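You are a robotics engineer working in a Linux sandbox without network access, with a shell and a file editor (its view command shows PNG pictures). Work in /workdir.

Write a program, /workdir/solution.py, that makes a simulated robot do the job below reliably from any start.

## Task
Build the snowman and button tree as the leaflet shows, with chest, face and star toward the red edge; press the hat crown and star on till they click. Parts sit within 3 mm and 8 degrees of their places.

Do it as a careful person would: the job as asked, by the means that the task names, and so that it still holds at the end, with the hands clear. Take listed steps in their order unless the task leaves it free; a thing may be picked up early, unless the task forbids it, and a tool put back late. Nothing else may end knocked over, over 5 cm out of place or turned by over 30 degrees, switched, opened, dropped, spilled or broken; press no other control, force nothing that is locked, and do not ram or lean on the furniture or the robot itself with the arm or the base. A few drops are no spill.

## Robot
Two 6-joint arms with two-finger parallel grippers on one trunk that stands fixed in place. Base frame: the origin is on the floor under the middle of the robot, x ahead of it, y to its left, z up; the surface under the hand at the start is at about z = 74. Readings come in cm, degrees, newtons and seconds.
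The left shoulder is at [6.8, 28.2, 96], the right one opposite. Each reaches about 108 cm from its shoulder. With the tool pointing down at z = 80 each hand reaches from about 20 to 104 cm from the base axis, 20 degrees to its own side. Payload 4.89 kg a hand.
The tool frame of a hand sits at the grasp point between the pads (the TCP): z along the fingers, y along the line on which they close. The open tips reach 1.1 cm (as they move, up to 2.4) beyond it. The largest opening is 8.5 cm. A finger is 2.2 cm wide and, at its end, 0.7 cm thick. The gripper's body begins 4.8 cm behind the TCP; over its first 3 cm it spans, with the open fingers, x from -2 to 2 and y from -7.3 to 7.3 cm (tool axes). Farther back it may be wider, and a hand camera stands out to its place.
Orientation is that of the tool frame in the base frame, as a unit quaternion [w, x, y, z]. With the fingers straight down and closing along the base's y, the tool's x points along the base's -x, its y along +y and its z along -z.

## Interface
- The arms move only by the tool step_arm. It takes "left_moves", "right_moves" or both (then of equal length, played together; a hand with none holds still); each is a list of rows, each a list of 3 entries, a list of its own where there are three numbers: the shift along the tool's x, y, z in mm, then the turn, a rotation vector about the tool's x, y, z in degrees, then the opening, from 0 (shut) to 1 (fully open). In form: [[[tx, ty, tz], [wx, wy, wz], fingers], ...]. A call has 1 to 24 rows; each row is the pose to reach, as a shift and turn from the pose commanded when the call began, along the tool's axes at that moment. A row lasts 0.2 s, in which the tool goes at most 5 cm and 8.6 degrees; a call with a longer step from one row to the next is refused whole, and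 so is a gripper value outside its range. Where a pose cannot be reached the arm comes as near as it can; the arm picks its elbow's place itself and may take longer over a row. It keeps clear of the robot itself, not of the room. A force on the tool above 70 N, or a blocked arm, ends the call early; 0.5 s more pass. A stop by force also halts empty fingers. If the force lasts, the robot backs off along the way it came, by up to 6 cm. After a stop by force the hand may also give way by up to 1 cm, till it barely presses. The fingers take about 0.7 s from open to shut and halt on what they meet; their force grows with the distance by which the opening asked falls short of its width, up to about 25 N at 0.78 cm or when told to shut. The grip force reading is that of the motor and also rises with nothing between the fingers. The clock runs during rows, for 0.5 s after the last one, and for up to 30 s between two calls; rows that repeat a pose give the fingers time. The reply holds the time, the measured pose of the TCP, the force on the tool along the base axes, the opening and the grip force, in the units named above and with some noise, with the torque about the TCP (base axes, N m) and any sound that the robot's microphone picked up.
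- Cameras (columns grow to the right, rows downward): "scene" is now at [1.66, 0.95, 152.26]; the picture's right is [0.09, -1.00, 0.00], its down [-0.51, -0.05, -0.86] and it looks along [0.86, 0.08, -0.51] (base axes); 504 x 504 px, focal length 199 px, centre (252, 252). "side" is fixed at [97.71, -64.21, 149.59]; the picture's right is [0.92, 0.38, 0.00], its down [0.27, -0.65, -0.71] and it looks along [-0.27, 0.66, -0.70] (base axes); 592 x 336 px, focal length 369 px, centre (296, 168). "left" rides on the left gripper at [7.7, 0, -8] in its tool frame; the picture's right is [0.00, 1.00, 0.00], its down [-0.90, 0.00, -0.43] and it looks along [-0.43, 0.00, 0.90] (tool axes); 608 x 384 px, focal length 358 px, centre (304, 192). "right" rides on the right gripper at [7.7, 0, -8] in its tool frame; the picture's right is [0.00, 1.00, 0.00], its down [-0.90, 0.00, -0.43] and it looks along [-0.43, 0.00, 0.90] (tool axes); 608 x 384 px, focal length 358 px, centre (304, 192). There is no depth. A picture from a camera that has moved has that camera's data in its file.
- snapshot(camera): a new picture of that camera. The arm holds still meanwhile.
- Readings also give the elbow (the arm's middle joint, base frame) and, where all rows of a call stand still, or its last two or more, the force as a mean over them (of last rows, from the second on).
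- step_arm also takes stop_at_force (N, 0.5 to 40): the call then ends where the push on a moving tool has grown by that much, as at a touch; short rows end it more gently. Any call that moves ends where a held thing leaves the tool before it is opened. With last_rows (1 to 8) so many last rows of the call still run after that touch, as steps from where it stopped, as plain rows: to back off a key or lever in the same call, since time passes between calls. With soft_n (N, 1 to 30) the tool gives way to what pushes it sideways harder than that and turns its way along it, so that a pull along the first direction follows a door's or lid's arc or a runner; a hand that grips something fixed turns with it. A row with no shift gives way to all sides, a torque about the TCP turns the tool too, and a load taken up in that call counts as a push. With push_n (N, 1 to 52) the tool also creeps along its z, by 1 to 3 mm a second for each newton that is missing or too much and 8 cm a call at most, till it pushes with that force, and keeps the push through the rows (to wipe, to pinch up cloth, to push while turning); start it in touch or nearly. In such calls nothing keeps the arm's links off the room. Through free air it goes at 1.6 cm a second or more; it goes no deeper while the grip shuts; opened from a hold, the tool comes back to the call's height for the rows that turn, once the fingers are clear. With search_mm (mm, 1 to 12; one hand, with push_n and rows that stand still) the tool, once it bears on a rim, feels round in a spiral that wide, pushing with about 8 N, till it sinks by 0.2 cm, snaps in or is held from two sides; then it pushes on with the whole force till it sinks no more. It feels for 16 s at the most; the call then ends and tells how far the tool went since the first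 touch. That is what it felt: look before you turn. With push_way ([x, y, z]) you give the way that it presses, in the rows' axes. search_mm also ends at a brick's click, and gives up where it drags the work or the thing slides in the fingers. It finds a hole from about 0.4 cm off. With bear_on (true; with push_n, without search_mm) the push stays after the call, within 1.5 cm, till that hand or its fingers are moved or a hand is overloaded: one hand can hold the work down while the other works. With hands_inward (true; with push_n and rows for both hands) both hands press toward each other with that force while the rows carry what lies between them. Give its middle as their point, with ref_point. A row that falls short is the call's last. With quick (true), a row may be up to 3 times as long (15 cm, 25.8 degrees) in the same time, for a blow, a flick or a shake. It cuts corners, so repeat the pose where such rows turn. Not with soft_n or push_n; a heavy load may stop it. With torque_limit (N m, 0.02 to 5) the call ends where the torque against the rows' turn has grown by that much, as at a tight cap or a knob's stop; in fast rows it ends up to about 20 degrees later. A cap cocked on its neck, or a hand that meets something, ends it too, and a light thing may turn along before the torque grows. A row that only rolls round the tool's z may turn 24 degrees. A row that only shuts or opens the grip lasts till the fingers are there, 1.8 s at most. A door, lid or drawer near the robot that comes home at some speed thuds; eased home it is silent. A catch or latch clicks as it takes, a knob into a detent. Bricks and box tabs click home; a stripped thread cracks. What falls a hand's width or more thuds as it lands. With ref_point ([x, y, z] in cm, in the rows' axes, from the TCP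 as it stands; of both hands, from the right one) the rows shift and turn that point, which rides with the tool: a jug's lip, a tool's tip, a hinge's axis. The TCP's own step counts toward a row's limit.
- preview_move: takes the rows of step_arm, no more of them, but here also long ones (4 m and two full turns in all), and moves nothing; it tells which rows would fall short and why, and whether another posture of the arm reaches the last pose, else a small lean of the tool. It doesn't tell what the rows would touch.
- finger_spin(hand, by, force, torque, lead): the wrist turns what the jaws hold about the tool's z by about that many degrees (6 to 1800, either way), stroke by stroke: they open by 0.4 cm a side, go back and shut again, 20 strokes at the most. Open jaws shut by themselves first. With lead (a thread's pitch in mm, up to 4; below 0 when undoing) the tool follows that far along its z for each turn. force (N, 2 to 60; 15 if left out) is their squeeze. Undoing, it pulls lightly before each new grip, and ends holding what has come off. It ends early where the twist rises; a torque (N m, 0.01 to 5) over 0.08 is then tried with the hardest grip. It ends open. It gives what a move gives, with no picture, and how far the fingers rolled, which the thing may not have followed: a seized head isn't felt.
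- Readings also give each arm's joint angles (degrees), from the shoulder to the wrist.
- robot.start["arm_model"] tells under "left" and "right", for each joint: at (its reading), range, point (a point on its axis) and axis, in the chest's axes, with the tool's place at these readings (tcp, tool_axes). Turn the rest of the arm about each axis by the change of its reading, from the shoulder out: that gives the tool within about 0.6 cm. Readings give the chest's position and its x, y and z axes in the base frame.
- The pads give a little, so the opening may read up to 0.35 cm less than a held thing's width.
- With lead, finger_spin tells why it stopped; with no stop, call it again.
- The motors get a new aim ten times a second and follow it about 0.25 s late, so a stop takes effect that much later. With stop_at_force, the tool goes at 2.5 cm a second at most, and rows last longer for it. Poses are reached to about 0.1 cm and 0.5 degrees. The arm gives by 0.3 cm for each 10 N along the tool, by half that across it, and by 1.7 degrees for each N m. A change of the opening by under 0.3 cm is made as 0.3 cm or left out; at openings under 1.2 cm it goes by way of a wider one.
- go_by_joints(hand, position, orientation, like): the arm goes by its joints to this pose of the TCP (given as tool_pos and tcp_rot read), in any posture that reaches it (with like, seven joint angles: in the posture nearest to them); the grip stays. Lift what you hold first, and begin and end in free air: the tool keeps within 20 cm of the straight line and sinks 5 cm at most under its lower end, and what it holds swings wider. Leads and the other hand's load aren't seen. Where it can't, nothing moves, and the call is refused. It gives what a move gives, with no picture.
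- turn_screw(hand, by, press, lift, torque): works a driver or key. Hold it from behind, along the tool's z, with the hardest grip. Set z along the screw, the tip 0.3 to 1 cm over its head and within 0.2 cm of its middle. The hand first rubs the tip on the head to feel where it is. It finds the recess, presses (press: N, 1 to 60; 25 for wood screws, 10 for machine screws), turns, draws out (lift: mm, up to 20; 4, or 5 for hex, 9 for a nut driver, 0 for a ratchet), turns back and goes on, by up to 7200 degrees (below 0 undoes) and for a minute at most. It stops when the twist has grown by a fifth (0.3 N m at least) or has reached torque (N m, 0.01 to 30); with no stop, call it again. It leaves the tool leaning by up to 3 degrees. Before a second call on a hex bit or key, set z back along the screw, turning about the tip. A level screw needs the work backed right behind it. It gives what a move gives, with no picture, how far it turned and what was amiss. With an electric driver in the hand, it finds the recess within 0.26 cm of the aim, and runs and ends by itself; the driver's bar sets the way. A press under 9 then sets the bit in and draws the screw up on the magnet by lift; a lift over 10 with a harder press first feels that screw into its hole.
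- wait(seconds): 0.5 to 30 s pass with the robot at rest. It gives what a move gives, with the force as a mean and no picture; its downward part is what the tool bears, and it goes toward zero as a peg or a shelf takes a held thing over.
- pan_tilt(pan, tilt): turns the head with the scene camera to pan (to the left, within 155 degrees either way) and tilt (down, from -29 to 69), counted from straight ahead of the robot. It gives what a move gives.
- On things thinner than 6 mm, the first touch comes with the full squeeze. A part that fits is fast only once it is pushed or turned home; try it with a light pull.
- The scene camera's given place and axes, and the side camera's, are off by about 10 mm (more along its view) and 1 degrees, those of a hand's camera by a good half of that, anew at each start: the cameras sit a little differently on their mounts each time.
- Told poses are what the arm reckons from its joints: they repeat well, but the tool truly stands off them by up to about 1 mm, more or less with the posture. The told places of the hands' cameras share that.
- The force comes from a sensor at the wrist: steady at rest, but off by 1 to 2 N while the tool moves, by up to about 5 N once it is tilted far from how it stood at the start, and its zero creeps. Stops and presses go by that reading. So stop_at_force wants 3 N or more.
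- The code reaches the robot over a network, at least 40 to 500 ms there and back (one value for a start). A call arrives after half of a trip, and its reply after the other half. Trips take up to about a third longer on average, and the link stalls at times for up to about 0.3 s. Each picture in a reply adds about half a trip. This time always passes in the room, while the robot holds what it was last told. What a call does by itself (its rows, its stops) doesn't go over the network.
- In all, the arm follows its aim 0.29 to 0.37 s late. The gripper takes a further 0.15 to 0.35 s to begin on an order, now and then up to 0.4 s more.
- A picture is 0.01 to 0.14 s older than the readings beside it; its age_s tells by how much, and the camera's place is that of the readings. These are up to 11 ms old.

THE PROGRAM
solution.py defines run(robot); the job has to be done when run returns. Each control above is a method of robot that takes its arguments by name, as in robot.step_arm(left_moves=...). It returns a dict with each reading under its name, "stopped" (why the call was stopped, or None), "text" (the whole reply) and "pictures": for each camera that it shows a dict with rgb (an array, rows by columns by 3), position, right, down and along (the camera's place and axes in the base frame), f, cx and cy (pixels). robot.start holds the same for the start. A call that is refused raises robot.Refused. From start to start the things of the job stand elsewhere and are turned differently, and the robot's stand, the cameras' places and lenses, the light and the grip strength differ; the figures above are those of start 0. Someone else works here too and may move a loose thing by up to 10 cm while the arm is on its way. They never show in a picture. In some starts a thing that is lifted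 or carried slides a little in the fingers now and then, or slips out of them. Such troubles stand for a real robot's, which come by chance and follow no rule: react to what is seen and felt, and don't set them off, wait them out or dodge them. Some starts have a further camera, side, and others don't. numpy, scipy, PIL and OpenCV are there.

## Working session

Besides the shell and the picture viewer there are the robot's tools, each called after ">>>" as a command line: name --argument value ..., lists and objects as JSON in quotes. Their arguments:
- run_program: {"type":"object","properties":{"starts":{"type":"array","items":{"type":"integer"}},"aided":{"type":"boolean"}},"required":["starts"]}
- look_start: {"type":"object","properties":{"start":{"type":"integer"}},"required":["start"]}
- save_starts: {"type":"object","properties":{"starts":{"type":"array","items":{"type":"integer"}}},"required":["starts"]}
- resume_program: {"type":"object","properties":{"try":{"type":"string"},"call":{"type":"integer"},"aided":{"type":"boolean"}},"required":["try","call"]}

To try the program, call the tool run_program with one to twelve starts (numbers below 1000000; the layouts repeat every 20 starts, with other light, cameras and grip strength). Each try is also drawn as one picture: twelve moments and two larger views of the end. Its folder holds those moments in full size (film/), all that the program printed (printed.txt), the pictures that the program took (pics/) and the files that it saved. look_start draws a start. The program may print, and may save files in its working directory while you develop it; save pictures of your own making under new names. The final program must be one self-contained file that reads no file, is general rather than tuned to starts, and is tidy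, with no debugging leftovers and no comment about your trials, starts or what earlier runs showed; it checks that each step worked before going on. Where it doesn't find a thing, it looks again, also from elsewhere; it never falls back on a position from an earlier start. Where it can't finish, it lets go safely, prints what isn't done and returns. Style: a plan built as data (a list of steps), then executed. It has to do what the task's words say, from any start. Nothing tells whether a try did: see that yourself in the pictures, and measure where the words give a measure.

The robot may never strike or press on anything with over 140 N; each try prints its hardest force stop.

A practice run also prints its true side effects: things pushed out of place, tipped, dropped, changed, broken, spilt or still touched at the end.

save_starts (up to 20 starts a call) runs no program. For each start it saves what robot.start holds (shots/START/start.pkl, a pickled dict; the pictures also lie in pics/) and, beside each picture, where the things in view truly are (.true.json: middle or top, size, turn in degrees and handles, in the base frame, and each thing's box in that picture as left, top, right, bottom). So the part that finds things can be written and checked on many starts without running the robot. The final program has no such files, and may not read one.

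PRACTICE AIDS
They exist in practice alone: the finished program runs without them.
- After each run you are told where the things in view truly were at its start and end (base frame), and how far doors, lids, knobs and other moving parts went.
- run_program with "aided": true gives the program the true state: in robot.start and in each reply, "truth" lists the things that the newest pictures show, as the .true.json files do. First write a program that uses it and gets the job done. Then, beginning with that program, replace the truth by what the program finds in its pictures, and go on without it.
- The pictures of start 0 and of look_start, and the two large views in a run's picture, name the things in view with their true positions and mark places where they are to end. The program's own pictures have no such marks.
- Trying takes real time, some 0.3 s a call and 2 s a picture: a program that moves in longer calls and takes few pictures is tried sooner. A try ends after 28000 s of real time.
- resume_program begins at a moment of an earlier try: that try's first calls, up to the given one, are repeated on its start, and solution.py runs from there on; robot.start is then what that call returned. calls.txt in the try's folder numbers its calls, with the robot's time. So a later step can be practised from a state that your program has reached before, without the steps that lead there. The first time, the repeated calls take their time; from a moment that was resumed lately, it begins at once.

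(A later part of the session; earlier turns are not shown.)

>>> run_program --starts '[400,406,408,409,410,411,412,414,416,417,413,418]'

```text
start 400: the program ran to its end; ended at 802 s after 369 calls; force stops 0; side effects: none; picture: runs/021_start400/film.png
truly, at the start (base frame, cm): snow board middle [82.3, -0.4, 82.6], turned -176.0 degrees; large snowball middle [74.5, 29.8, 76.7], turned -90.0 degrees; snowman chest middle [83.7, 29.8, 76.3], turned -90.0 degrees; scarf ring middle [65.3, 38.3, 75.0], turned -90.0 degrees; snowman head middle [64.6, 21.3, 76.0], turned -90.0 degrees; hat brim middle [74.5, 21.3, 74.9], turned -90.0 degrees; hat band middle [85.3, 37.7, 74.9], turned -47.0 degrees; tree trunk middle [74.5, -15.7, 75.6], turned -90.0 degrees; widest green tree button middle [74.5, -24.2, 75.0], turned -90.0 degrees; widest teal tree button middle [65.3, -15.7, 75.0], turned -90.0 degrees; large green tree button middle [84.2, -28.1, 75.0], turned -119.0 degrees; large teal tree button middle [65.3, -32.7, 75.0], turned -90.0 degrees; medium green tree button middle [90.9, -18.1, 74.5], turned -116.0 degrees; medium teal tree button middle [74.5, -32.7, 75.0], turned -90.0 degrees; small green tree button middle [65.3, -24.2, 75.0], turned -90.0 degrees; small teal tree button middle [85.9, 18.5, 75.0], turned 20.0 degrees
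truly, at the end (base frame, cm): snow board middle [82.9, 0.1, 82.6], turned 180.0 degrees; large snowball middle [88.5, -1.2, 78.2], turned -70.0 degrees; snowman chest middle [88.5, -1.2, 82.2], turned -179.0 degrees; scarf ring middle [88.6, -1.2, 84.6], turned -149.0 degrees; snowman head middle [88.6, -0.5, 86.6], turned -180.0 degrees; hat brim middle [88.5, -1.2, 88.5], turned -69.0 degrees; hat band middle [88.6, -1.2, 89.4], turned -64.0 degrees; tree trunk middle [77.4, -1.1, 77.1], turned -96.0 degrees; widest green tree button middle [77.4, -1.2, 78.7], turned -60.0 degrees; widest teal tree button middle [77.4, -1.1, 79.8], turned -61.0 degrees; large green tree button middle [77.4, -1.1, 80.9], turned -89.0 degrees; large teal tree button middle [77.4, -1.2, 82.0], turned -41.0 degrees; medium green tree button middle [77.3, -1.1, 83.1], turned -96.0 degrees; medium teal tree button middle [77.3, -1.1, 84.2], turned -61.0 degrees; small green tree button middle [77.3, -1.1, 85.3], turned -50.0 degrees; small teal tree button middle [77.4, -1.1, 86.4], turned 11.0 degrees
The snowman and the tree are built. (t 796.2 call 368)

start 406: the program ran to its end; ended at 795 s after 395 calls; force stops 0; side effects: none; picture: runs/021_start406/film.png
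truly, at the start (base frame, cm): snow board middle [59.5, 3.4, 82.6], turned 63.0 degrees; large snowball middle [59.5, 29.8, 76.7], turned -90.0 degrees; snowman chest middle [68.7, 29.8, 76.3], turned -90.0 degrees; scarf ring middle [50.3, 38.3, 75.0], turned -90.0 degrees; snowman head middle [49.6, 21.3, 76.0], turned -90.0 degrees; hat brim middle [59.5, 21.3, 74.9], turned -90.0 degrees; hat band middle [69.8, 39.6, 74.9], turned 40.0 degrees; tree trunk middle [59.2, -16.3, 75.6], turned -92.0 degrees; widest green tree button middle [59.0, -24.8, 75.0], turned -92.0 degrees; widest teal tree button middle [50.0, -16.0, 75.0], turned -92.0 degrees; large green tree button middle [76.2, -16.6, 74.5], turned -81.0 degrees; large teal tree button middle [49.5, -33.0, 75.0], turned -92.0 degrees; medium green tree button middle [68.2, -25.1, 75.0], turned -92.0 degrees; medium teal tree button middle [58.7, -33.3, 75.0], turned -92.0 degrees; small green tree button middle [49.8, -24.5, 75.0], turned -92.0 degrees; small teal tree button middle [72.4, 19.4, 75.0], turned -161.0 degrees
truly, at the end (base frame, cm): snow board middle [59.5, 3.9, 82.6], turned 61.0 degrees; large snowball middle [55.8, -0.4, 78.2], turned -119.0 degrees; snowman chest middle [55.8, -0.4, 82.2], turned 62.0 degrees; scarf ring middle [55.8, -0.4, 84.6], turned -129.0 degrees; snowman head middle [56.3, -0.6, 86.6], turned 61.0 degrees; hat brim middle [55.7, -0.3, 88.5], turned -119.0 degrees; hat band middle [55.8, -0.3, 89.4], turned 40.0 degrees; tree trunk middle [61.2, 9.4, 77.1], turned -81.0 degrees; widest green tree button middle [61.2, 9.4, 78.7], turned -53.0 degrees; widest teal tree button middle [61.2, 9.5, 79.8], turned -60.0 degrees; large green tree button middle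 [61.1, 9.5, 80.9], turned -55.0 degrees; large teal tree button middle [61.2, 9.5, 82.0], turned -41.0 degrees; medium green tree button middle [61.2, 9.5, 83.1], turned -70.0 degrees; medium teal tree button middle [61.1, 9.4, 84.2], turned -79.0 degrees; small green tree button middle [61.2, 9.5, 85.3], turned -92.0 degrees; small teal tree button middle [61.2, 9.4, 86.4], turned -164.0 degrees
chest: the chest does not sit as it should; trying again (t 228.5 call 111)
medium teal button: the medium teal button is no longer under the fingers; trying again (t 608.5 call 304)
The snowman and the tree are built. (t 791.1 call 394)

start 408: the program ran to its end; ended at 814 s after 396 calls; force stops 0; side effects: none; picture: runs/021_start408/film.png
truly, at the start (base frame, cm): snow board middle [53.1, -0.9, 82.6], turned 177.0 degrees; large snowball middle [54.0, 23.4, 76.7], turned -83.0 degrees; snowman chest middle [64.2, 21.2, 76.3], turned -1.0 degrees; scarf ring middle [43.9, 30.7, 75.0], turned -83.0 degrees; snowman head middle [45.3, 13.7, 76.0], turned -83.0 degrees; hat brim middle [55.1, 14.9, 74.9], turned -83.0 degrees; hat band middle [63.8, 31.4, 74.9], turned 103.0 degrees; tree trunk middle [54.5, -20.7, 75.6], turned -90.0 degrees; widest green tree button middle [54.5, -29.2, 75.0], turned -90.0 degrees; widest teal tree button middle [45.3, -20.7, 75.0], turned -90.0 degrees; large green tree button middle [64.5, -26.3, 75.0], turned 25.0 degrees; large teal tree button middle [45.3, -37.7, 75.0], turned -90.0 degrees; medium green tree button middle [75.8, -20.6, 74.5], turned -11.0 degrees; medium teal tree button middle [54.5, -37.7, 75.0], turned -90.0 degrees; small green tree button middle [45.3, -29.2, 75.0],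 turned -90.0 degrees; small teal tree button middle [64.9, 14.4, 75.0], turned 88.0 degrees
truly, at the end (base frame, cm): snow board middle [52.9, -0.8, 82.6], turned 177.0 degrees; large snowball middle [58.4, -2.1, 78.2], turned -94.0 degrees; snowman chest middle [58.4, -2.2, 82.2], turned 177.0 degrees; scarf ring middle [58.4, -2.2, 84.6], turned -126.0 degrees; snowman head middle [58.4, -1.5, 86.6], turned 178.0 degrees; hat brim middle [58.4, -2.2, 88.5], turned -106.0 degrees; hat band middle [58.4, -2.2, 89.4], turned 101.0 degrees; tree trunk middle [47.3, -1.7, 77.1], turned -52.0 degrees; widest green tree button middle [47.3, -1.8, 78.7], turned -101.0 degrees; widest teal tree button middle [47.2, -1.7, 79.8], turned -70.0 degrees; large green tree button middle [47.2, -1.7, 80.9], turned 23.0 degrees; large teal tree button middle [47.3, -1.7, 82.0], turned -89.0 degrees; medium green tree button middle [47.2, -1.7, 83.1], turned 44.0 degrees; medium teal tree button middle [47.2, -1.7, 84.2], turned -79.0 degrees; small green tree button middle [47.2, -1.7, 85.3], turned -80.0 degrees; small teal tree button middle [47.2, -1.8, 86.4], turned 116.0 degrees
gift: the gift stuck 0.9 cm above its place; trying again (t 185.0 call 89)
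head: the head does not sit as it should; trying again (t 349.5 call 168)
The snowman and the tree are built. (t 810.7 call 395)

start 409: the program ran to its end; ended at 772 s after 344 calls; force stops 0; side effects: none; picture: runs/021_start409/film.png
truly, at the start (base frame, cm): snow board middle [62.3, -1.5, 82.6], turned 8.0 degrees; large snowball middle [65.0, 28.0, 76.7], turned -89.0 degrees; snowman chest middle [74.7, 26.2, 76.3], turned 9.0 degrees; scarf ring middle [55.6, 36.3, 75.0], turned -89.0 degrees; snowman head middle [55.3, 19.3, 76.0], turned -89.0 degrees; hat brim middle [65.1, 19.5, 74.9], turned -89.0 degrees; hat band middle [77.4, 34.1, 74.9], turned 96.0 degrees; tree trunk middle [63.6, -24.3, 75.6], turned -91.0 degrees; widest green tree button middle [63.3, -32.8, 75.0], turned -91.0 degrees; widest teal tree button middle [54.4, -24.1, 75.0], turned -91.0 degrees; large green tree button middle [72.8, -24.6, 75.0], turned -91.0 degrees; large teal tree button middle [53.9, -41.1, 75.0], turned -91.0 degrees; medium green tree button middle [81.6, -22.1, 74.5], turned 178.0 degrees; medium teal tree button middle [63.1, -41.3, 75.0], turned -91.0 degrees; small green tree button middle [54.1, -32.6, 75.0], turned -91.0 degrees; small teal tree button middle [74.3, 19.6, 75.0], turned -89.0 degrees
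truly, at the end (base frame, cm): snow board middle [62.5, -1.3, 82.6], turned 8.0 degrees; large snowball middle [56.8, -0.9, 78.2], turned -92.0 degrees; snowman chest middle [56.8, -0.8, 82.2], turned 8.0 degrees; scarf ring middle [56.8, -0.8, 84.6], turned -112.0 degrees; snowman head middle [56.9, -1.4, 86.6], turned 7.0 degrees; hat brim middle [56.8, -0.8, 88.5], turned -111.0 degrees; hat band middle [56.8, -0.9, 89.4], turned 43.0 degrees; tree trunk middle [67.9, 0.8, 77.1], turned -89.0 degrees; widest green tree button middle [67.9, 0.7, 78.7], turned -74.0 degrees; widest teal tree button middle [67.9, 0.8, 79.8], turned -33.0 degrees; large green tree button middle [67.9, 0.7, 80.9], turned -73.0 degrees; large teal tree button middle [67.9, 0.7, 82.0], turned -36.0 degrees; medium green tree button middle [67.9, 0.8, 83.1], turned 165.0 degrees; medium teal tree button middle [67.9, 0.6, 84.2], turned -56.0 degrees; small green tree button middle [67.9, 0.7, 85.3], turned -39.0 degrees; small teal tree button middle [67.9, 0.7, 86.4], turned -102.0 degrees
The snowman and the tree are built. (t 763.9 call 342)

start 410: the program ran to its end; ended at 110 s after 59 calls; force stops 0; side effects: none; picture: runs/021_start410/film.png
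truly, at the start (base frame, cm): snow board middle [78.7, 2.2, 82.6], turned 0.0 degrees; large snowball middle [72.6, 31.0, 76.7], turned -98.0 degrees; snowman chest middle [84.1, 31.2, 76.3], turned -141.0 degrees; scarf ring middle [64.8, 40.7, 75.0], turned -98.0 degrees; snowman head middle [61.6, 24.0, 76.0], turned -98.0 degrees; hat brim middle [71.4, 22.6, 74.9], turned -98.0 degrees; hat band middle [83.6, 39.1, 74.9], turned -83.0 degrees; tree trunk middle [71.4, -14.1, 75.6], turned -78.0 degrees; widest green tree button middle [73.2, -22.4, 75.0], turned -78.0 degrees; widest teal tree button middle [62.4, -16.0, 75.0], turned -78.0 degrees; large green tree button middle [83.4, -18.4, 75.0], turned 16.0 degrees; large teal tree button middle [66.0, -32.6, 75.0], turned -78.0 degrees; medium green tree button middle [83.5, -26.4, 75.0], turned -85.0 degrees; medium teal tree button middle [74.9, -30.7, 75.0], turned -78.0 degrees; small green tree button middle [64.2, -24.3, 75.0], turned -78.0 degrees; small teal tree button middle [83.8, 19.1, 75.0], turned -98.0 degrees
truly, at the end (base frame, cm): snow board middle [78.7, 2.2, 82.6], turned 0.0 degrees; large snowball middle [72.6, 31.0, 76.7], turned -98.0 degrees; snowman chest middle [84.1, 31.2, 76.3], turned -141.0 degrees; scarf ring middle [64.8, 40.7, 75.0], turned -98.0 degrees; snowman head middle [61.6, 24.0, 76.0], turned -98.0 degrees; hat brim middle [71.4, 22.6, 74.9], turned -98.0 degrees; hat band middle [83.6, 39.1, 74.9], turned -83.0 degrees; tree trunk middle [71.4, -14.1, 75.6], turned -78.0 degrees; widest green tree button middle [73.2, -22.4, 75.0], turned -78.0 degrees; widest teal tree button middle [62.4, -16.0, 75.0], turned -78.0 degrees; large green tree button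 middle [83.4, -18.4, 75.0], turned 16.0 degrees; large teal tree button middle [66.0, -32.6, 75.0], turned -78.0 degrees; medium green tree button middle [83.5, -26.4, 75.0], turned -85.0 degrees; medium teal tree button middle [74.9, -30.7, 75.0], turned -78.0 degrees; small green tree button middle [64.2, -24.3, 75.0], turned -78.0 degrees; small teal tree button middle [83.8, 19.1, 75.0], turned -98.0 degrees
Stopped because the right camera does not agree with itself about the board. Not in place: trunk, gift, snowball, chest, scarf, head, hat brim, hat band, hat crown, widest green button, widest teal button, large green button, large teal button, medium green button, medium teal button, small green button, small teal button, star. (t 103.8 call 58)

start 411: the program ran to its end; ended at 124 s after 59 calls; force stops 0; side effects: none; picture: runs/021_start411/film.png
truly, at the start (base frame, cm): snow board middle [72.9, 3.9, 82.6], turned -161.0 degrees; large snowball middle [69.2, 30.1, 76.7], turned -87.0 degrees; snowman chest middle [79.8, 30.5, 76.3], turned -87.0 degrees; scarf ring middle [59.6, 38.1, 75.0], turned -87.0 degrees; snowman head middle [59.9, 21.1, 76.0], turned -87.0 degrees; hat brim middle [69.7, 21.7, 74.9], turned -87.0 degrees; hat band middle [77.9, 39.1, 74.9], turned -87.0 degrees; tree trunk middle [69.5, -15.7, 75.6], turned -90.0 degrees; widest green tree button middle [69.5, -24.2, 75.0], turned -90.0 degrees; widest teal tree button middle [60.3, -15.7, 75.0], turned -90.0 degrees; large green tree button middle [92.5, -15.0, 74.5], turned 82.0 degrees; large teal tree button middle [60.3, -32.7, 75.0], turned -90.0 degrees; medium green tree button middle [81.0, -14.0, 75.0], turned 126.0 degrees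; medium teal tree button middle [69.5, -32.7, 75.0], turned -90.0 degrees; small green tree button middle [60.3, -24.2, 75.0], turned -90.0 degrees; small teal tree button middle [80.1, 20.1, 75.0], turned 147.0 degrees
truly, at the end (base frame, cm): snow board middle [72.9, 3.9, 82.6], turned -161.0 degrees; large snowball middle [69.2, 30.1, 76.7], turned -87.0 degrees; snowman chest middle [79.8, 30.5, 76.3], turned -87.0 degrees; scarf ring middle [59.6, 38.1, 75.0], turned -87.0 degrees; snowman head middle [59.9, 21.1, 76.0], turned -87.0 degrees; hat brim middle [69.7, 21.7, 74.9], turned -87.0 degrees; hat band middle [77.9, 39.1, 74.9], turned -87.0 degrees; tree trunk middle [69.5, -15.7, 75.6], turned -90.0 degrees; widest green tree button middle [69.5, -24.2, 75.0], turned -90.0 degrees; widest teal tree button middle [60.3, -15.7, 75.0], turned -90.0 degrees; large green tree button middle [92.5, -15.0, 74.5], turned 82.0 degrees; large teal tree button middle [60.3, -32.7, 75.0], turned -90.0 degrees; medium green tree button middle [81.0, -14.0, 75.0], turned 126.0 degrees; medium teal tree button middle [69.5, -32.7, 75.0], turned -90.0 degrees; small green tree button middle [60.3, -24.2, 75.0], turned -90.0 degrees; small teal tree button middle [80.1, 20.1, 75.0], turned 147.0 degrees
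Stopped because the right camera does not agree with itself about the board. Not in place: trunk, gift, snowball, chest, scarf, head, hat brim, hat band, hat crown, widest green button, widest teal button, large green button, large teal button, medium green button, medium teal button, small green button, small teal button, star. (t 117.9 call 58)

start 412: the program ran to its end; ended at 812 s after 389 calls; force stops 0; side effects: none; picture: runs/021_start412/film.png
truly, at the start (base frame, cm): snow board middle [56.4, -2.1, 82.6], turned 5.0 degrees; large snowball middle [53.7, 24.7, 76.7], turned -93.0 degrees; snowman chest middle [62.9, 24.3, 76.3], turned -93.0 degrees; scarf ring middle [44.9, 33.6, 75.0], turned -93.0 degrees; snowman head middle [43.5, 16.6, 76.0], turned -93.0 degrees; hat brim middle [53.4, 16.2, 74.9], turned -93.0 degrees; hat band middle [63.3, 32.8, 74.9], turned -93.0 degrees; tree trunk middle [53.8, -19.9, 75.6], turned -99.0 degrees; widest green tree button middle [52.5, -28.3, 75.0], turned -99.0 degrees; widest teal tree button middle [44.7, -18.4, 75.0], turned -99.0 degrees; large green tree button middle [73.4, -14.6, 74.5], turned -135.0 degrees; large teal tree button middle [42.0, -35.2, 75.0], turned -99.0 degrees; medium green tree button middle [72.9, -24.6, 74.5], turned -171.0 degrees; medium teal tree button middle [51.1, -36.7, 75.0], turned -99.0 degrees; small green tree button middle [43.4, -26.8, 75.0], turned -99.0 degrees; small teal tree button middle [64.9, 12.6, 75.0], turned -120.0 degrees
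truly, at the end (base frame, cm): snow board middle [56.6, -2.1, 82.6], turned 7.0 degrees; large snowball middle [51.0, -1.6, 78.2], turned -85.0 degrees; snowman chest middle [51.0, -1.6, 82.2], turned 7.0 degrees; scarf ring middle [50.9, -1.6, 84.6], turned -137.0 degrees; snowman head middle [51.0, -2.3, 86.6], turned 7.0 degrees; hat brim middle [50.9, -1.6, 88.5], turned -114.0 degrees; hat band middle [50.9, -1.6, 89.4], turned -131.0 degrees; tree trunk middle [62.0, -0.2, 77.1], turned -84.0 degrees; widest green tree button middle [62.0, -0.2, 78.7], turned -82.0 degrees; widest teal tree button middle [62.0, -0.2, 79.8], turned -102.0 degrees; large green tree button middle [61.9, -0.2, 80.9], turned -119.0 degrees; large teal tree button middle [62.0, -0.2, 82.0], turned -92.0 degrees; medium green tree button middle [62.0, -0.2, 83.1], turned -155.0 degrees; medium teal tree button middle [61.9, -0.3, 84.2], turned -92.0 degrees; small green tree button middle [61.9, -0.2, 85.3], turned -112.0 degrees; small teal tree button middle [62.0, -0.3, 86.4], turned -153.0 degrees
hat band: the hat band is no longer under the fingers; trying again (t 329.5 call 159)
star: the star cannot be placed in this grip; trying again (t 735.3 call 352)
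star: the star cannot be placed in this grip; trying again (t 735.3 call 352)
star: the star cannot be placed in this grip; trying again (t 758.3 call 364)
star: the star cannot be placed in this grip; trying again (t 758.3 call 364)
The snowman and the tree are built. (t 808.0 call 388)

start 414: the program ran to its end; ended at 729 s after 360 calls; force stops 0; side effects: none; picture: runs/021_start414/film.png
truly, at the start (base frame, cm): snow board middle [55.7, -1.2, 82.6], turned 25.0 degrees; large snowball middle [55.5, 23.9, 76.7], turned -91.0 degrees; snowman chest middle [64.7, 23.8, 76.3], turned -91.0 degrees; scarf ring middle [46.4, 32.5, 75.0], turned -91.0 degrees; snowman head middle [45.6, 15.5, 76.0], turned -91.0 degrees; hat brim middle [55.4, 15.4, 74.9], turned -91.0 degrees; hat band middle [64.8, 32.3, 74.9], turned -91.0 degrees; tree trunk middle [53.2, -19.9, 75.6], turned -94.0 degrees; widest green tree button middle [52.6, -28.4, 75.0], turned -94.0 degrees; widest teal tree button middle [44.0, -19.3, 75.0], turned -94.0 degrees; large green tree button middle [76.9, -14.3, 74.5], turned 7.0 degrees; large teal tree button middle [42.9, -36.3, 75.0], turned -94.0 degrees; medium green tree button middle [64.1, -39.4, 75.0], turned -5.0 degrees; medium teal tree button middle [52.1, -36.9, 75.0], turned -94.0 degrees; small green tree button middle [43.5, -27.8, 75.0], turned -94.0 degrees; small teal tree button middle [67.9, 12.5, 75.0], turned -62.0 degrees
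truly, at the end (base frame, cm): snow board middle [55.9, -1.5, 82.6], turned 23.0 degrees; large snowball middle [50.3, -2.7, 78.2], turned -94.0 degrees; snowman chest middle [50.3, -2.7, 82.2], turned 23.0 degrees; scarf ring middle [50.3, -2.7, 84.6], turned -98.0 degrees; snowman head middle [50.6, -3.2, 86.6], turned 24.0 degrees; hat brim middle [50.3, -2.6, 88.5], turned -116.0 degrees; hat band middle [50.3, -2.7, 89.4], turned -99.0 degrees; tree trunk middle [60.6, 1.8, 77.1], turned -79.0 degrees; widest green tree button middle [60.5, 1.8, 78.7], turned -80.0 degrees; widest teal tree button middle [60.5, 1.8, 79.8], turned -50.0 degrees; large green tree button middle [60.5, 1.8, 80.9], turned -9.0 degrees; large teal tree button middle [60.5, 1.8, 82.0], turned -20.0 degrees; medium green tree button middle [60.5, 1.8, 83.1], turned 10.0 degrees; medium teal tree button middle [60.5, 1.8, 84.2], turned -40.0 degrees; small green tree button middle [60.5, 1.8, 85.3], turned -52.0 degrees; small teal tree button middle [60.6, 1.8, 86.4], turned -68.0 degrees
trunk: the trunk is no longer under the fingers; trying again (t 105.9 call 48)
The snowman and the tree are built. (t 725.9 call 359)

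start 416: the program ran to its end; ended at 759 s after 356 calls; force stops 0; side effects: none; picture: runs/021_start416/film.png
truly, at the start (base frame, cm): snow board middle [55.1, 8.5, 82.6], turned 27.0 degrees; large snowball middle [54.1, 35.2, 76.7], turned -91.0 degrees; snowman chest middle [63.3, 35.0, 76.3], turned -91.0 degrees; scarf ring middle [45.1, 43.9, 75.0], turned -91.0 degrees; snowman head middle [44.0, 26.9, 76.0], turned -91.0 degrees; hat brim middle [53.9, 26.7, 74.9], turned -91.0 degrees; hat band middle [63.5, 43.5, 74.9], turned -91.0 degrees; tree trunk middle [50.6, -12.9, 75.6], turned -87.0 degrees; widest green tree button middle [51.1, -21.4, 75.0], turned -87.0 degrees; widest teal tree button middle [41.4, -13.5, 75.0], turned -87.0 degrees; large green tree button middle [75.3, -20.5, 74.5], turned -89.0 degrees; large teal tree button middle [42.5, -30.5, 75.0], turned -87.0 degrees; medium green tree button middle [75.5, -6.3, 74.5], turned -29.0 degrees; medium teal tree button middle [51.6, -29.9, 75.0], turned -87.0 degrees; small green tree button middle [41.9, -22.0, 75.0], turned -87.0 degrees; small teal tree button middle [63.1, 26.5, 75.0], turned -91.0 degrees
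truly, at the end (base frame, cm): snow board middle [55.3, 8.7, 82.6], turned 26.0 degrees; large snowball middle [49.8, 7.3, 78.2], turned -107.0 degrees; snowman chest middle [49.8, 7.4, 82.2], turned 26.0 degrees; scarf ring middle [49.8, 7.3, 84.6], turned -106.0 degrees; snowman head middle [50.1, 6.8, 86.6], turned 26.0 degrees; hat brim middle [49.7, 7.4, 88.5], turned -116.0 degrees; hat band middle [49.8, 7.3, 89.4], turned -154.0 degrees; tree trunk middle [59.8, 12.2, 77.1], turned -58.0 degrees; widest green tree button middle [59.8, 12.3, 78.7], turned -80.0 degrees; widest teal tree button middle [59.8, 12.2, 79.8], turned -101.0 degrees; large green tree button middle [59.9, 12.2, 80.9], turned -75.0 degrees; large teal tree button middle [59.8, 12.3, 82.0], turned -90.0 degrees; medium green tree button middle [59.8, 12.3, 83.1], turned -14.0 degrees; medium teal tree button middle [59.8, 12.2, 84.2], turned -81.0 degrees; small green tree button middle [59.9, 12.2, 85.3], turned -112.0 degrees; small teal tree button middle [59.8, 12.3, 86.4], turned -104.0 degrees
The snowman and the tree are built. (t 756.1 call 355)

start 417: the program ran to its end; ended at 735 s after 368 calls; force stops 0; side effects: none; picture: runs/021_start417/film.png
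truly, at the start (base frame, cm): snow board middle [67.6, 2.4, 82.6], turned 1.0 degrees; large snowball middle [64.6, 30.6, 76.7], turned -93.0 degrees; snowman chest middle [75.1, 27.4, 76.3], turned -1.0 degrees; scarf ring middle [55.8, 39.6, 75.0], turned -93.0 degrees; snowman head middle [54.3, 22.6, 76.0], turned -93.0 degrees; hat brim middle [64.2, 22.1, 74.9], turned -93.0 degrees; hat band middle [76.5, 35.8, 74.9], turned 74.0 degrees; tree trunk middle [61.8, -16.9, 75.6], turned -84.0 degrees; widest green tree button middle [62.6, -25.4, 75.0], turned -84.0 degrees; widest teal tree button middle [52.7, -17.8, 75.0], turned -84.0 degrees; large green tree button middle [73.0, -18.0, 75.0], turned -44.0 degrees; large teal tree button middle [54.3, -34.7, 75.0], turned -84.0 degrees; medium green tree button middle [88.7, -11.7, 74.5], turned 125.0 degrees; medium teal tree button middle [63.5, -33.8, 75.0], turned -84.0 degrees; small green tree button middle [53.5, -26.3, 75.0], turned -84.0 degrees; small teal tree button middle [73.3, 21.7, 75.0], turned -93.0 degrees
truly, at the end (base frame, cm): snow board middle [67.8, 2.3, 82.6], turned 0.0 degrees; large snowball middle [62.3, 3.5, 78.2], turned -80.0 degrees; snowman chest middle [62.2, 3.4, 82.2], turned 0.0 degrees; scarf ring middle [62.3, 3.5, 84.6], turned -133.0 degrees; snowman head middle [62.2, 2.8, 86.6], turned 1.0 degrees; hat brim middle [62.2, 3.4, 88.5], turned -113.0 degrees; hat band middle [62.2, 3.5, 89.4], turned 45.0 degrees; tree trunk middle [73.4, 3.4, 77.1], turned -94.0 degrees; widest green tree button middle [73.4, 3.4, 78.7], turned -95.0 degrees; widest teal tree button middle [73.5, 3.4, 79.8], turned -115.0 degrees; large green tree button middle [73.4,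 3.4, 80.9], turned -35.0 degrees; large teal tree button middle [73.4, 3.4, 82.0], turned -84.0 degrees; medium green tree button middle [73.4, 3.4, 83.1], turned 154.0 degrees; medium teal tree button middle [73.5, 3.4, 84.2], turned -105.0 degrees; small green tree button middle [73.5, 3.4, 85.3], turned -115.0 degrees; small teal tree button middle [73.4, 3.4, 86.4], turned -109.0 degrees
small teal button: the small teal button is no longer under the fingers; trying again (t 600.8 call 306)
star: the fingers shut to 2.5 cm instead of on the star; trying again (t 661.4 call 336)
The snowman and the tree are built. (t 728.6 call 367)

start 413: the program ran to its end; ended at 751 s after 356 calls; force stops 0; side effects: none; picture: runs/021_start413/film.png
truly, at the start (base frame, cm): snow board middle [68.4, 7.0, 82.6], turned 25.0 degrees; large snowball middle [69.5, 34.8, 76.7], turned -90.0 degrees; snowman chest middle [78.7, 34.7, 76.3], turned -90.0 degrees; scarf ring middle [60.4, 43.3, 75.0], turned -90.0 degrees; snowman head middle [59.6, 26.3, 76.0], turned -90.0 degrees; hat brim middle [69.5, 26.3, 74.9], turned -90.0 degrees; hat band middle [78.8, 43.2, 74.9], turned -90.0 degrees; tree trunk middle [67.7, -13.8, 75.6], turned -91.0 degrees; widest green tree button middle [67.5, -22.3, 75.0], turned -91.0 degrees; widest teal tree button middle [58.5, -13.6, 75.0], turned -91.0 degrees; large green tree button middle [86.3, -16.1, 74.5], turned -8.0 degrees; large teal tree button middle [58.2, -30.6, 75.0], turned -91.0 degrees; medium green tree button middle [86.2, -8.4, 74.5], turned -122.0 degrees; medium teal tree button middle [67.4, -30.8, 75.0], turned -91.0 degrees; small green tree button middle [58.3, -22.1, 75.0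], turned -91.0 degrees; small teal tree button middle [78.0, 27.6, 75.0], turned -148.0 degrees
truly, at the end (base frame, cm): snow board middle [68.2, 7.0, 82.6], turned 24.0 degrees; large snowball middle [62.6, 5.8, 78.2], turned -84.0 degrees; snowman chest middle [62.6, 5.9, 82.2], turned 24.0 degrees; scarf ring middle [62.6, 5.8, 84.6], turned -106.0 degrees; snowman head middle [62.8, 5.3, 86.6], turned 24.0 degrees; hat brim middle [62.6, 5.8, 88.5], turned -107.0 degrees; hat band middle [62.6, 5.8, 89.4], turned -146.0 degrees; tree trunk middle [72.8, 10.3, 77.1], turned -59.0 degrees; widest green tree button middle [72.8, 10.4, 78.7], turned -98.0 degrees; widest teal tree button middle [72.8, 10.4, 79.8], turned -118.0 degrees; large green tree button middle [72.9, 10.3, 80.9], turned 26.0 degrees; large teal tree button middle [72.8, 10.4, 82.0], turned -87.0 degrees; medium green tree button middle [72.8, 10.3, 83.1], turned -88.0 degrees; medium teal tree button middle [72.8, 10.3, 84.2], turned -98.0 degrees; small green tree button middle [72.9, 10.3, 85.3], turned -118.0 degrees; small teal tree button middle [72.8, 10.3, 86.4], turned -162.0 degrees
star: the left arm fell short; trying again (t 706.4 call 328)
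star: the left arm fell short; trying again (t 710.7 call 331)
star: the left arm fell short; trying again (t 715.1 call 334)
star: the left arm fell short; trying again (t 719.6 call 337)
star: the left arm fell short; trying again (t 724.0 call 340)
star: the left arm fell short; trying again (t 728.4 call 343)
star: the left arm fell short; trying again (t 732.8 call 346)
star: the left arm fell short; trying again (t 737.2 call 349)
star: the left arm fell short; trying again (t 741.7 call 352)
star: the left arm fell short; trying again (t 746.0 call 355)
Stopped because the star is not in its place. Not in place: star. (t 746.0 call 355)

start 418: the program ran to its end; ended at 769 s after 375 calls; force stops 0; side effects: none; picture: runs/021_start418/film.png
truly, at the start (base frame, cm): snow board middle [64.8, -0.8, 82.6], turned -141.0 degrees; large snowball middle [64.6, 26.1, 76.7], turned -95.0 degrees; snowman chest middle [73.8, 25.4, 76.3], turned -95.0 degrees; scarf ring middle [56.1, 35.4, 75.0], turned -95.0 degrees; snowman head middle [54.1, 18.5, 76.0], turned -95.0 degrees; hat brim middle [63.9, 17.7, 74.9], turned -95.0 degrees; hat band middle [74.5, 33.9, 74.9], turned -95.0 degrees; tree trunk middle [63.7, -21.4, 75.6], turned -91.0 degrees; widest green tree button middle [63.6, -29.9, 75.0], turned -91.0 degrees; widest teal tree button middle [54.5, -21.3, 75.0], turned -91.0 degrees; large green tree button middle [82.4, -14.9, 74.5], turned -148.0 degrees; large teal tree button middle [54.3, -38.3, 75.0], turned -91.0 degrees; medium green tree button middle [75.9, -32.4, 75.0], turned -149.0 degrees; medium teal tree button middle [63.5, -38.4, 75.0], turned -91.0 degrees; small green tree button middle [54.4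, -29.8, 75.0], turned -91.0 degrees; small teal tree button middle [73.1, 16.9, 75.0], turned -95.0 degrees
truly, at the end (base frame, cm): snow board middle [64.8, -0.8, 82.6], turned -142.0 degrees; large snowball middle [70.0, 1.7, 78.2], turned -108.0 degrees; snowman chest middle [70.0, 1.7, 82.2], turned -142.0 degrees; scarf ring middle [70.0, 1.7, 84.6], turned -137.0 degrees; snowman head middle [69.6, 2.2, 86.6], turned -141.0 degrees; hat brim middle [70.0, 1.7, 88.5], turned -98.0 degrees; hat band middle [70.0, 1.7, 89.4], turned -155.0 degrees; tree trunk middle [61.2, -5.3, 77.1], turned -63.0 degrees; widest green tree button middle [61.1, -5.3, 78.7], turned -48.0 degrees; widest teal tree button middle [61.1, -5.2, 79.8], turned -82.0 degrees; large green tree button middle [61.2, -5.3, 80.9], turned -110.0 degrees; large teal tree button middle [61.1, -5.2, 82.0], turned -73.0 degrees; medium green tree button middle [61.2, -5.3, 83.1], turned -101.0 degrees; medium teal tree button middle [61.1, -5.2, 84.2], turned -74.0 degrees; small green tree button middle [61.2, -5.2, 85.3], turned -84.0 degrees; small teal tree button middle [61.1, -5.2, 86.4], turned -67.0 degrees
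widest green button: the widest green button is no longer under the fingers; trying again (t 408.7 call 200)
star: the star slipped out of the fingers; trying again (t 687.4 call 338)
The snowman and the tree are built. (t 763.6 call 374)
```

```bash
cd /workdir; python st.py 021 | cut -c1-700
```

```text
start400 tru:sight0.0 tru:sight0.0 sno:hand0.82/0.55 x0.09 z-1.3 p-0.0 che:side1.3,-1.9 sca:side2.4,-0.5 hatban:side1.6,0.5 hatcro:side0.8,1.0 hatcro:press12 hatcro:ver0.79z0.65 hatcro:ver0.46z0.2 widtea:sight0.68 widtea:sight0.58 lartea:tip0.6(0.01,0.0) lartea:side2.2,0.2 medgre:side2.9,-0.3 smagre:side2.7,3.5 smatea:catch1.8/2.5 sta:tip0.67(0.03,0.0) sta:press12 sta:press20 sta:press28
start406 tru:hand0.79/0.96 x0.15 z-0.49 p0.0 gif:hand0.65/0.61 x-0.0 z-0.13 p-0.0 sno:hand0.88/0.55 x0.09 z-0.99 p0.0 che:hand0.55/0.74 x-0.16 z-0.72 p-0.0 che:tip0.0(0.0,0.0) che:side-2.3,0.4 che:sight0.21 che:sight0.57 che:catch7.2/10.8 sca:catch6.5/7.1 sca:catch6.6/7.1 hatban:side0.9,-1.8 hatcro:catch1.2/1.3 hatcro:catch1.1/1.3 hatcro:side-0.5,-2.8 widtea:sight0.65 widtea:sight0.56 largre:side2.0,3.2 largre:ver0.62z-0.07 medtea:pre0.05 medtea:sight0.0 medtea:sight0.0 smatea:sight0.62 sta:press12 sta:press20 sta:press28 sta:ver0.73z-0.7 sta:ver0.7z-0.71
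start408 gif:hand0.68/0.63 x-0.03 z-0.29 p0.0 gif:catch0.8/1.3 gif:catch0.9/1.3 gif:catch0.9/1.3 gif:catch0.9/1.3 gif:catch0.9/1.3 gif:hand0.57/0.82 x-0.17 z-1.15 p-0.0 gif:hand0.67/0.65 x-0.0 z-0.19 p0.0 che:ver0.69z0.11 hea:hand0.58/0.78 x0.36 z-0.01 p0.0 hea:side1.6,0.2 hea:sight0.3 hea:sight0.69 hatbri:tip0.6(0.03,0.01) hatban:side2.2,-0.7 hatcro:catch0.9/1.3 widtea:sight0.0 widtea:sight0.0 widtea:sight0.56 lartea:tip0.67(-0.0,-0.0) lartea:side-0.2,-1.5 medtea:tip0.67(-0.01,0.01) sta:press12 sta:press20
start409 tru:hand0.67/1.0 x0.13 z-0.55 p-0.0 hatcro:side-1.2,0.8 hatcro:press12 widtea:sight0.62 lartea:side0.5,1.2 medtea:sight0.72 medtea:pre0.65 sta:press12 sta:press20 sta:press28
start410 
start411 
start412 gif:hand0.58/0.61 x-0.02 z-0.29 p0.0 gif:hand0.58/0.63 x0.01 z-0.31 p0.0 sno:ver0.68z0.14 che:tip0.0(0.0,0.0) che:ver0.66z0.16 sca:side1.2,0.6 hatban:pre0.05 hatban:sight0.0 hatban:sight0.0 hatcro:catch0.7/1.3 hatcro:press12 widtea:hand0.67/0.99 x0.08 z0.33 p0.0 largre:side-1.1,-0.6 lartea:tip0.62(0.01,0.03) smatea:sight0.63 smatea:side1.0,-0.7 sta:hand0.54/0.88 x0.13 z0.48 p0.0 sta:hand0.48/0.93 x0.09 z0.5 p-0.0 sta:press12 sta:press20
start413 gif:catch0.8/1.3 sno:hand0.73/0.56 x0.1 z-1.59 p-0.0 hea:hand0.79/0.62 x0.06 z-1.46 p-0.0 hatcro:press12 sta:stopped: fell short [ 56.84 -14.93 114.28] [-0.5 -2.1 -1.2] 8.47 sta:stopped: fell short [ 56.75 -14.89 114.2 ] [ 0.2 -2.2 -1.8] 8.47 sta:stopped: fell short [ 56.77 -14.9  114.24] [ 0.5 -1.9 -1.4] 8.47 sta:stopped: fell short [ 56.78 -15.04 114.26] [-0.5 -2.5 -1.5] 8.47 sta:stopped: fell short [ 56.85 -14.88 114.29] [-0.4 -1.8 -1.3] 8.47 sta:stopped: fell short [ 56.79 -14.89 114.18] [-0.2 -1.9 -1.5] 8.47 sta:stopped: fell short [ 56.85 -14.92 114.21] [ 0.4 -2.1 -1.5] 8.47 sta:stopped: fell short [ 56.89 -14.94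 114.21] [ 0.1 -1.9 -1.3] 8.47 sta:stopped: fell short [ 56.84 -1
start414 tru:pre0.2 tru:sight0.0 tru:sight0.0 gif:hand0.64/0.66 x0.05 z-0.22 p-0.0 gif:hand0.61/0.65 x-0.01 z-0.33 p-0.0 gif:side-3.6,1.0 che:ver0.68z0.06 hatcro:press12 widtea:sight0.65 widtea:sight0.68 largre:side1.6,-1.6 medgre:side2.4,2.6 medtea:sight0.67 medtea:sight0.7 medtea:side2.2,-1.1 smagre:side2.0,-1.0 smatea:sight0.69 smatea:hand0.96/0.98 x-0.12 z-0.6 p-0.0 smatea:side1.5,-1.0 sta:tip0.0(0.0,0.0) sta:catch0.8/1.4 sta:press12
start416 gif:catch0.8/1.3 sno:hand0.78/0.53 x-0.01 z0.43 p-0.0 che:tip0.0(0.0,0.0) che:ver0.67z0.13 hea:hand0.78/0.64 x-0.04 z-1.56 p-0.0 hatcro:catch0.7/1.3 hatcro:press12 medtea:tip0.67(0.01,0.03) sta:press12 sta:press20
start417 gif:hand0.69/0.65 x-0.02 z0.17 p0.0 gif:hand0.66/0.62 x0.0 z0.14 p0.0 hatban:tip1.0(-0.04,-0.09) hatcro:hand0.93/0.84 x0.16 z1.01 p-0.0 hatcro:catch0.7/1.3 hatcro:catch0.7/1.3 hatcro:press12 lartea:sight0.6 lartea:sight0.74 medtea:sight0.54 medtea:side-2.3,0.5 smatea:pre0.1 smatea:sight0.0 smatea:sight0.0 smatea:side-0.1,-3.6 sta:press12 sta:press20 sta:press28
start418 gif:catch0.9/1.3 che:sight0.54 hatcro:press12 widgre:pre0.11 widgre:sight0.0 widgre:sight0.0 medtea:sight0.66 smagre:side-0.3,-1.4 sta:heard: thud t 685.8 call 337 sta:stopped: stopped in row 10 (right hand): the held thing left the tool; sta:sight0.0 sta:sight0.0 sta:press12 sta:press20
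```

```bash
cd /workdir && ls && wc -l src/*.py && python st.py 021 2>&1 | head -80
```

```text
c0.npy
cal0.py
cal1.py
dbg.py
dev.py
e1.py
e2.py
e3.py
e4.py
e5.py
e6.py
e7.py
e8.py
ed.py
ex.py
ih.py
lg.py
lib0.py
m1.py
m2.py
m3.py
m4.py
m5.py
m6.py
mk.sh
mkexp.py
mont.py
off.py
pics
runs
rv.py
shots
solution.py
src
st.py
start0
t10.py
t11.py
t12.py
t13.py
t14.py
t15.py
t16.py
t17.py
t18.py
t19.py
t2.py
t20.py
t21.py
t22.py
t23.py
t24.py
t25.py
t26.py
t27.py
t28.py
t29.py
t3.py
t4.py
t5.py
t6.py
t7.py
t8.py
t9.py
t_cal.py
t_ik.py
v
x1.py
x_drag.py
x_pinch.py
   77 src/a_geo.py
  205 src/b_things.py
  271 src/c_vision.py
  110 src/d_arm.py
  181 src/e_scene.py
  196 src/f_plan.py
  519 src/g_job.py
 1559 total
start400 tru:sight0.0 tru:sight0.0 sno:hand0.82/0.55 x0.09 z-1.3 p-0.0 che:side1.3,-1.9 sca:side2.4,-0.5 hatban:side1.6,0.5 hatcro:side0.8,1.0 hatcro:press12 hatcro:ver0.79z0.65 hatcro:ver0.46z0.2 widtea:sight0.68 widtea:sight0.58 lartea:tip0.6(0.01,0.0) lartea:side2.2,0.2 medgre:side2.9,-0.3 smagre:side2.7,3.5 smatea:catch1.8/2.5 sta:tip0.67(0.03,0.0) sta:press12 sta:press20 sta:press28
start406 tru:hand0.79/0.96 x0.15 z-0.49 p0.0 gif:hand0.65/0.61 x-0.0 z-0.13 p-0.0 sno:hand0.88/0.55 x0.09 z-0.99 p0.0 che:hand0.55/0.74 x-0.16 z-0.72 p-0.0 che:tip0.0(0.0,0.0) che:side-2.3,0.4 che:sight0.21 che:sight0.57 che:catch7.2/10.8 sca:catch6.5/7.1 sca:catch6.6/7.1 hatban:side0.9,-1.8 hatcro:catch1.2/1.3 hatcro:catch1.1/1.3 hatcro:side-0.5,-2.8 widtea:sight0.65 widtea:sight0.56 largre:side2.0,3.2 largre:ver0.62z-0.07 medtea:pre0.05 medtea:sight0.0 medtea:sight0.0 smatea:sight0.62 sta:press12 sta:press20 sta:press28 sta:ver0.73z-0.7 sta:ver0.7z-0.71
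start408 gif:hand0.68/0.63 x-0.03 z-0.29 p0.0 gif:catch0.8/1.3 gif:catch0.9/1.3 gif:catch0.9/1.3 gif:catch0.9/1.3 gif:catch0.9/1.3 gif:hand0.57/0.82 x-0.17 z-1.15 p-0.0 gif:hand0.67/0.65 x-0.0 z-0.19 p0.0 che:ver0.69z0.11 hea:hand0.58/0.78 x0.36 z-0.01 p0.0 hea:side1.6,0.2 hea:sight0.3 hea:sight0.69 hatbri:tip0.6(0.03,0.01) hatban:side2.2,-0.7 hatcro:catch0.9/1.3 widtea:sight0.0 widtea:sight0.0 widtea:sight0.56 lartea:tip0.67(-0.0,-0.0) lartea:side-0.2,-1.5 medtea:tip0.67(-0.01,0.01) sta:press12 sta:press20
start409 tru:hand0.67/1.0 x0.13 z-0.55 p-0.0 hatcro:side-1.2,0.8 hatcro:press12 widtea:sight0.62 lartea:side0.5,1.2 medtea:sight0.72 medtea:pre0.65 sta:press12 sta:press20 sta:press28
start410 
start411 
start412 gif:hand0.58/0.61 x-0.02 z-0.29 p0.0 gif:hand0.58/0.63 x0.01 z-0.31 p0.0 sno:ver0.68z0.14 che:tip0.0(0.0,0.0) che:ver0.66z0.16 sca:side1.2,0.6 hatban:pre0.05 hatban:sight0.0 hatban:sight0.0 hatcro:catch0.7/1.3 hatcro:press12 widtea:hand0.67/0.99 x0.08 z0.33 p0.0 largre:side-1.1,-0.6 lartea:tip0.62(0.01,0.03) smatea:sight0.63 smatea:side1.0,-0.7 sta:hand0.54/0.88 x0.13 z0.48 p0.0 sta:hand0.48/0.93 x0.09 z0.5 p-0.0 sta:press12 sta:press20
start413 gif:catch0.8/1.3 sno:hand0.73/0.56 x0.1 z-1.59 p-0.0 hea:hand0.79/0.62 x0.06 z-1.46 p-0.0 hatcro:press12 sta:stopped: fell short [ 56.84 -14.93 114.28] [-0.5 -2.1 -1.2] 8.47 sta:stopped: fell short [ 56.75 -14.89 114.2 ] [ 0.2 -2.2 -1.8] 8.47 sta:stopped: fell short [ 56.77 -14.9  114.24] [ 0.5 -1.9 -1.4] 8.47 sta:stopped: fell short [ 56.78 -15.04 114.26] [-0.5 -2.5 -1.5] 8.47 sta:stopped: fell short [ 56.85 -14.88 114.29] [-0.4 -1.8 -1.3] 8.47 sta:stopped: fell short [ 56.79 -14.89 114.18] [-0.2 -1.9 -1.5] 8.47 sta:stopped: fell short [ 56.85 -14.92 114.21] [ 0.4 -2.1 -1.5] 8.47 sta:stopped: fell short [ 56.89 -14.94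 114.21] [ 0.1 -1.9 -1.3] 8.47 sta:stopped: fell short [ 56.84 -14.97 114.26] [ 0.1 -2.2 -1.2] 8.47 sta:stopped: fell short [ 56.82 -14.91 114.2 ] [ 0.1 -2.  -1.2] 8.47
start414 tru:pre0.2 tru:sight0.0 tru:sight0.0 gif:hand0.64/0.66 x0.05 z-0.22 p-0.0 gif:hand0.61/0.65 x-0.01 z-0.33 p-0.0 gif:side-3.6,1.0 che:ver0.68z0.06 hatcro:press12 widtea:sight0.65 widtea:sight0.68 largre:side1.6,-1.6 medgre:side2.4,2.6 medtea:sight0.67 medtea:sight0.7 medtea:side2.2,-1.1 smagre:side2.0,-1.0 smatea:sight0.69 smatea:hand0.96/0.98 x-0.12 z-0.6 p-0.0 smatea:side1.5,-1.0 sta:tip0.0(0.0,0.0) sta:catch0.8/1.4 sta:press12
start416 gif:catch0.8/1.3 sno:hand0.78/0.53 x-0.01 z0.43 p-0.0 che:tip0.0(0.0,0.0) che:ver0.67z0.13 hea:hand0.78/0.64 x-0.04 z-1.56 p-0.0 hatcro:catch0.7/1.3 hatcro:press12 medtea:tip0.67(0.01,0.03) sta:press12 sta:press20
start417 gif:hand0.69/0.65 x-0.02 z0.17 p0.0 gif:hand0.66/0.62 x0.0 z0.14 p0.0 hatban:tip1.0(-0.04,-0.09) hatcro:hand0.93/0.84 x0.16 z1.01 p-0.0 hatcro:catch0.7/1.3 hatcro:catch0.7/1.3 hatcro:press12 lartea:sight0.6 lartea:sight0.74 medtea:sight0.54 medtea:side-2.3,0.5 smatea:pre0.1 smatea:sight0.0 smatea:sight0.0 smatea:side-0.1,-3.6 sta:press12 sta:press20 sta:press28
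start418 gif:catch0.9/1.3 che:sight0.54 hatcro:press12 widgre:pre0.11 widgre:sight0.0 widgre:sight0.0 medtea:sight0.66 smagre:side-0.3,-1.4 sta:heard: thud t 685.8 call 337 sta:stopped: stopped in row 10 (right hand): the held thing left the tool; sta:sight0.0 sta:sight0.0 sta:press12 sta:press20
```

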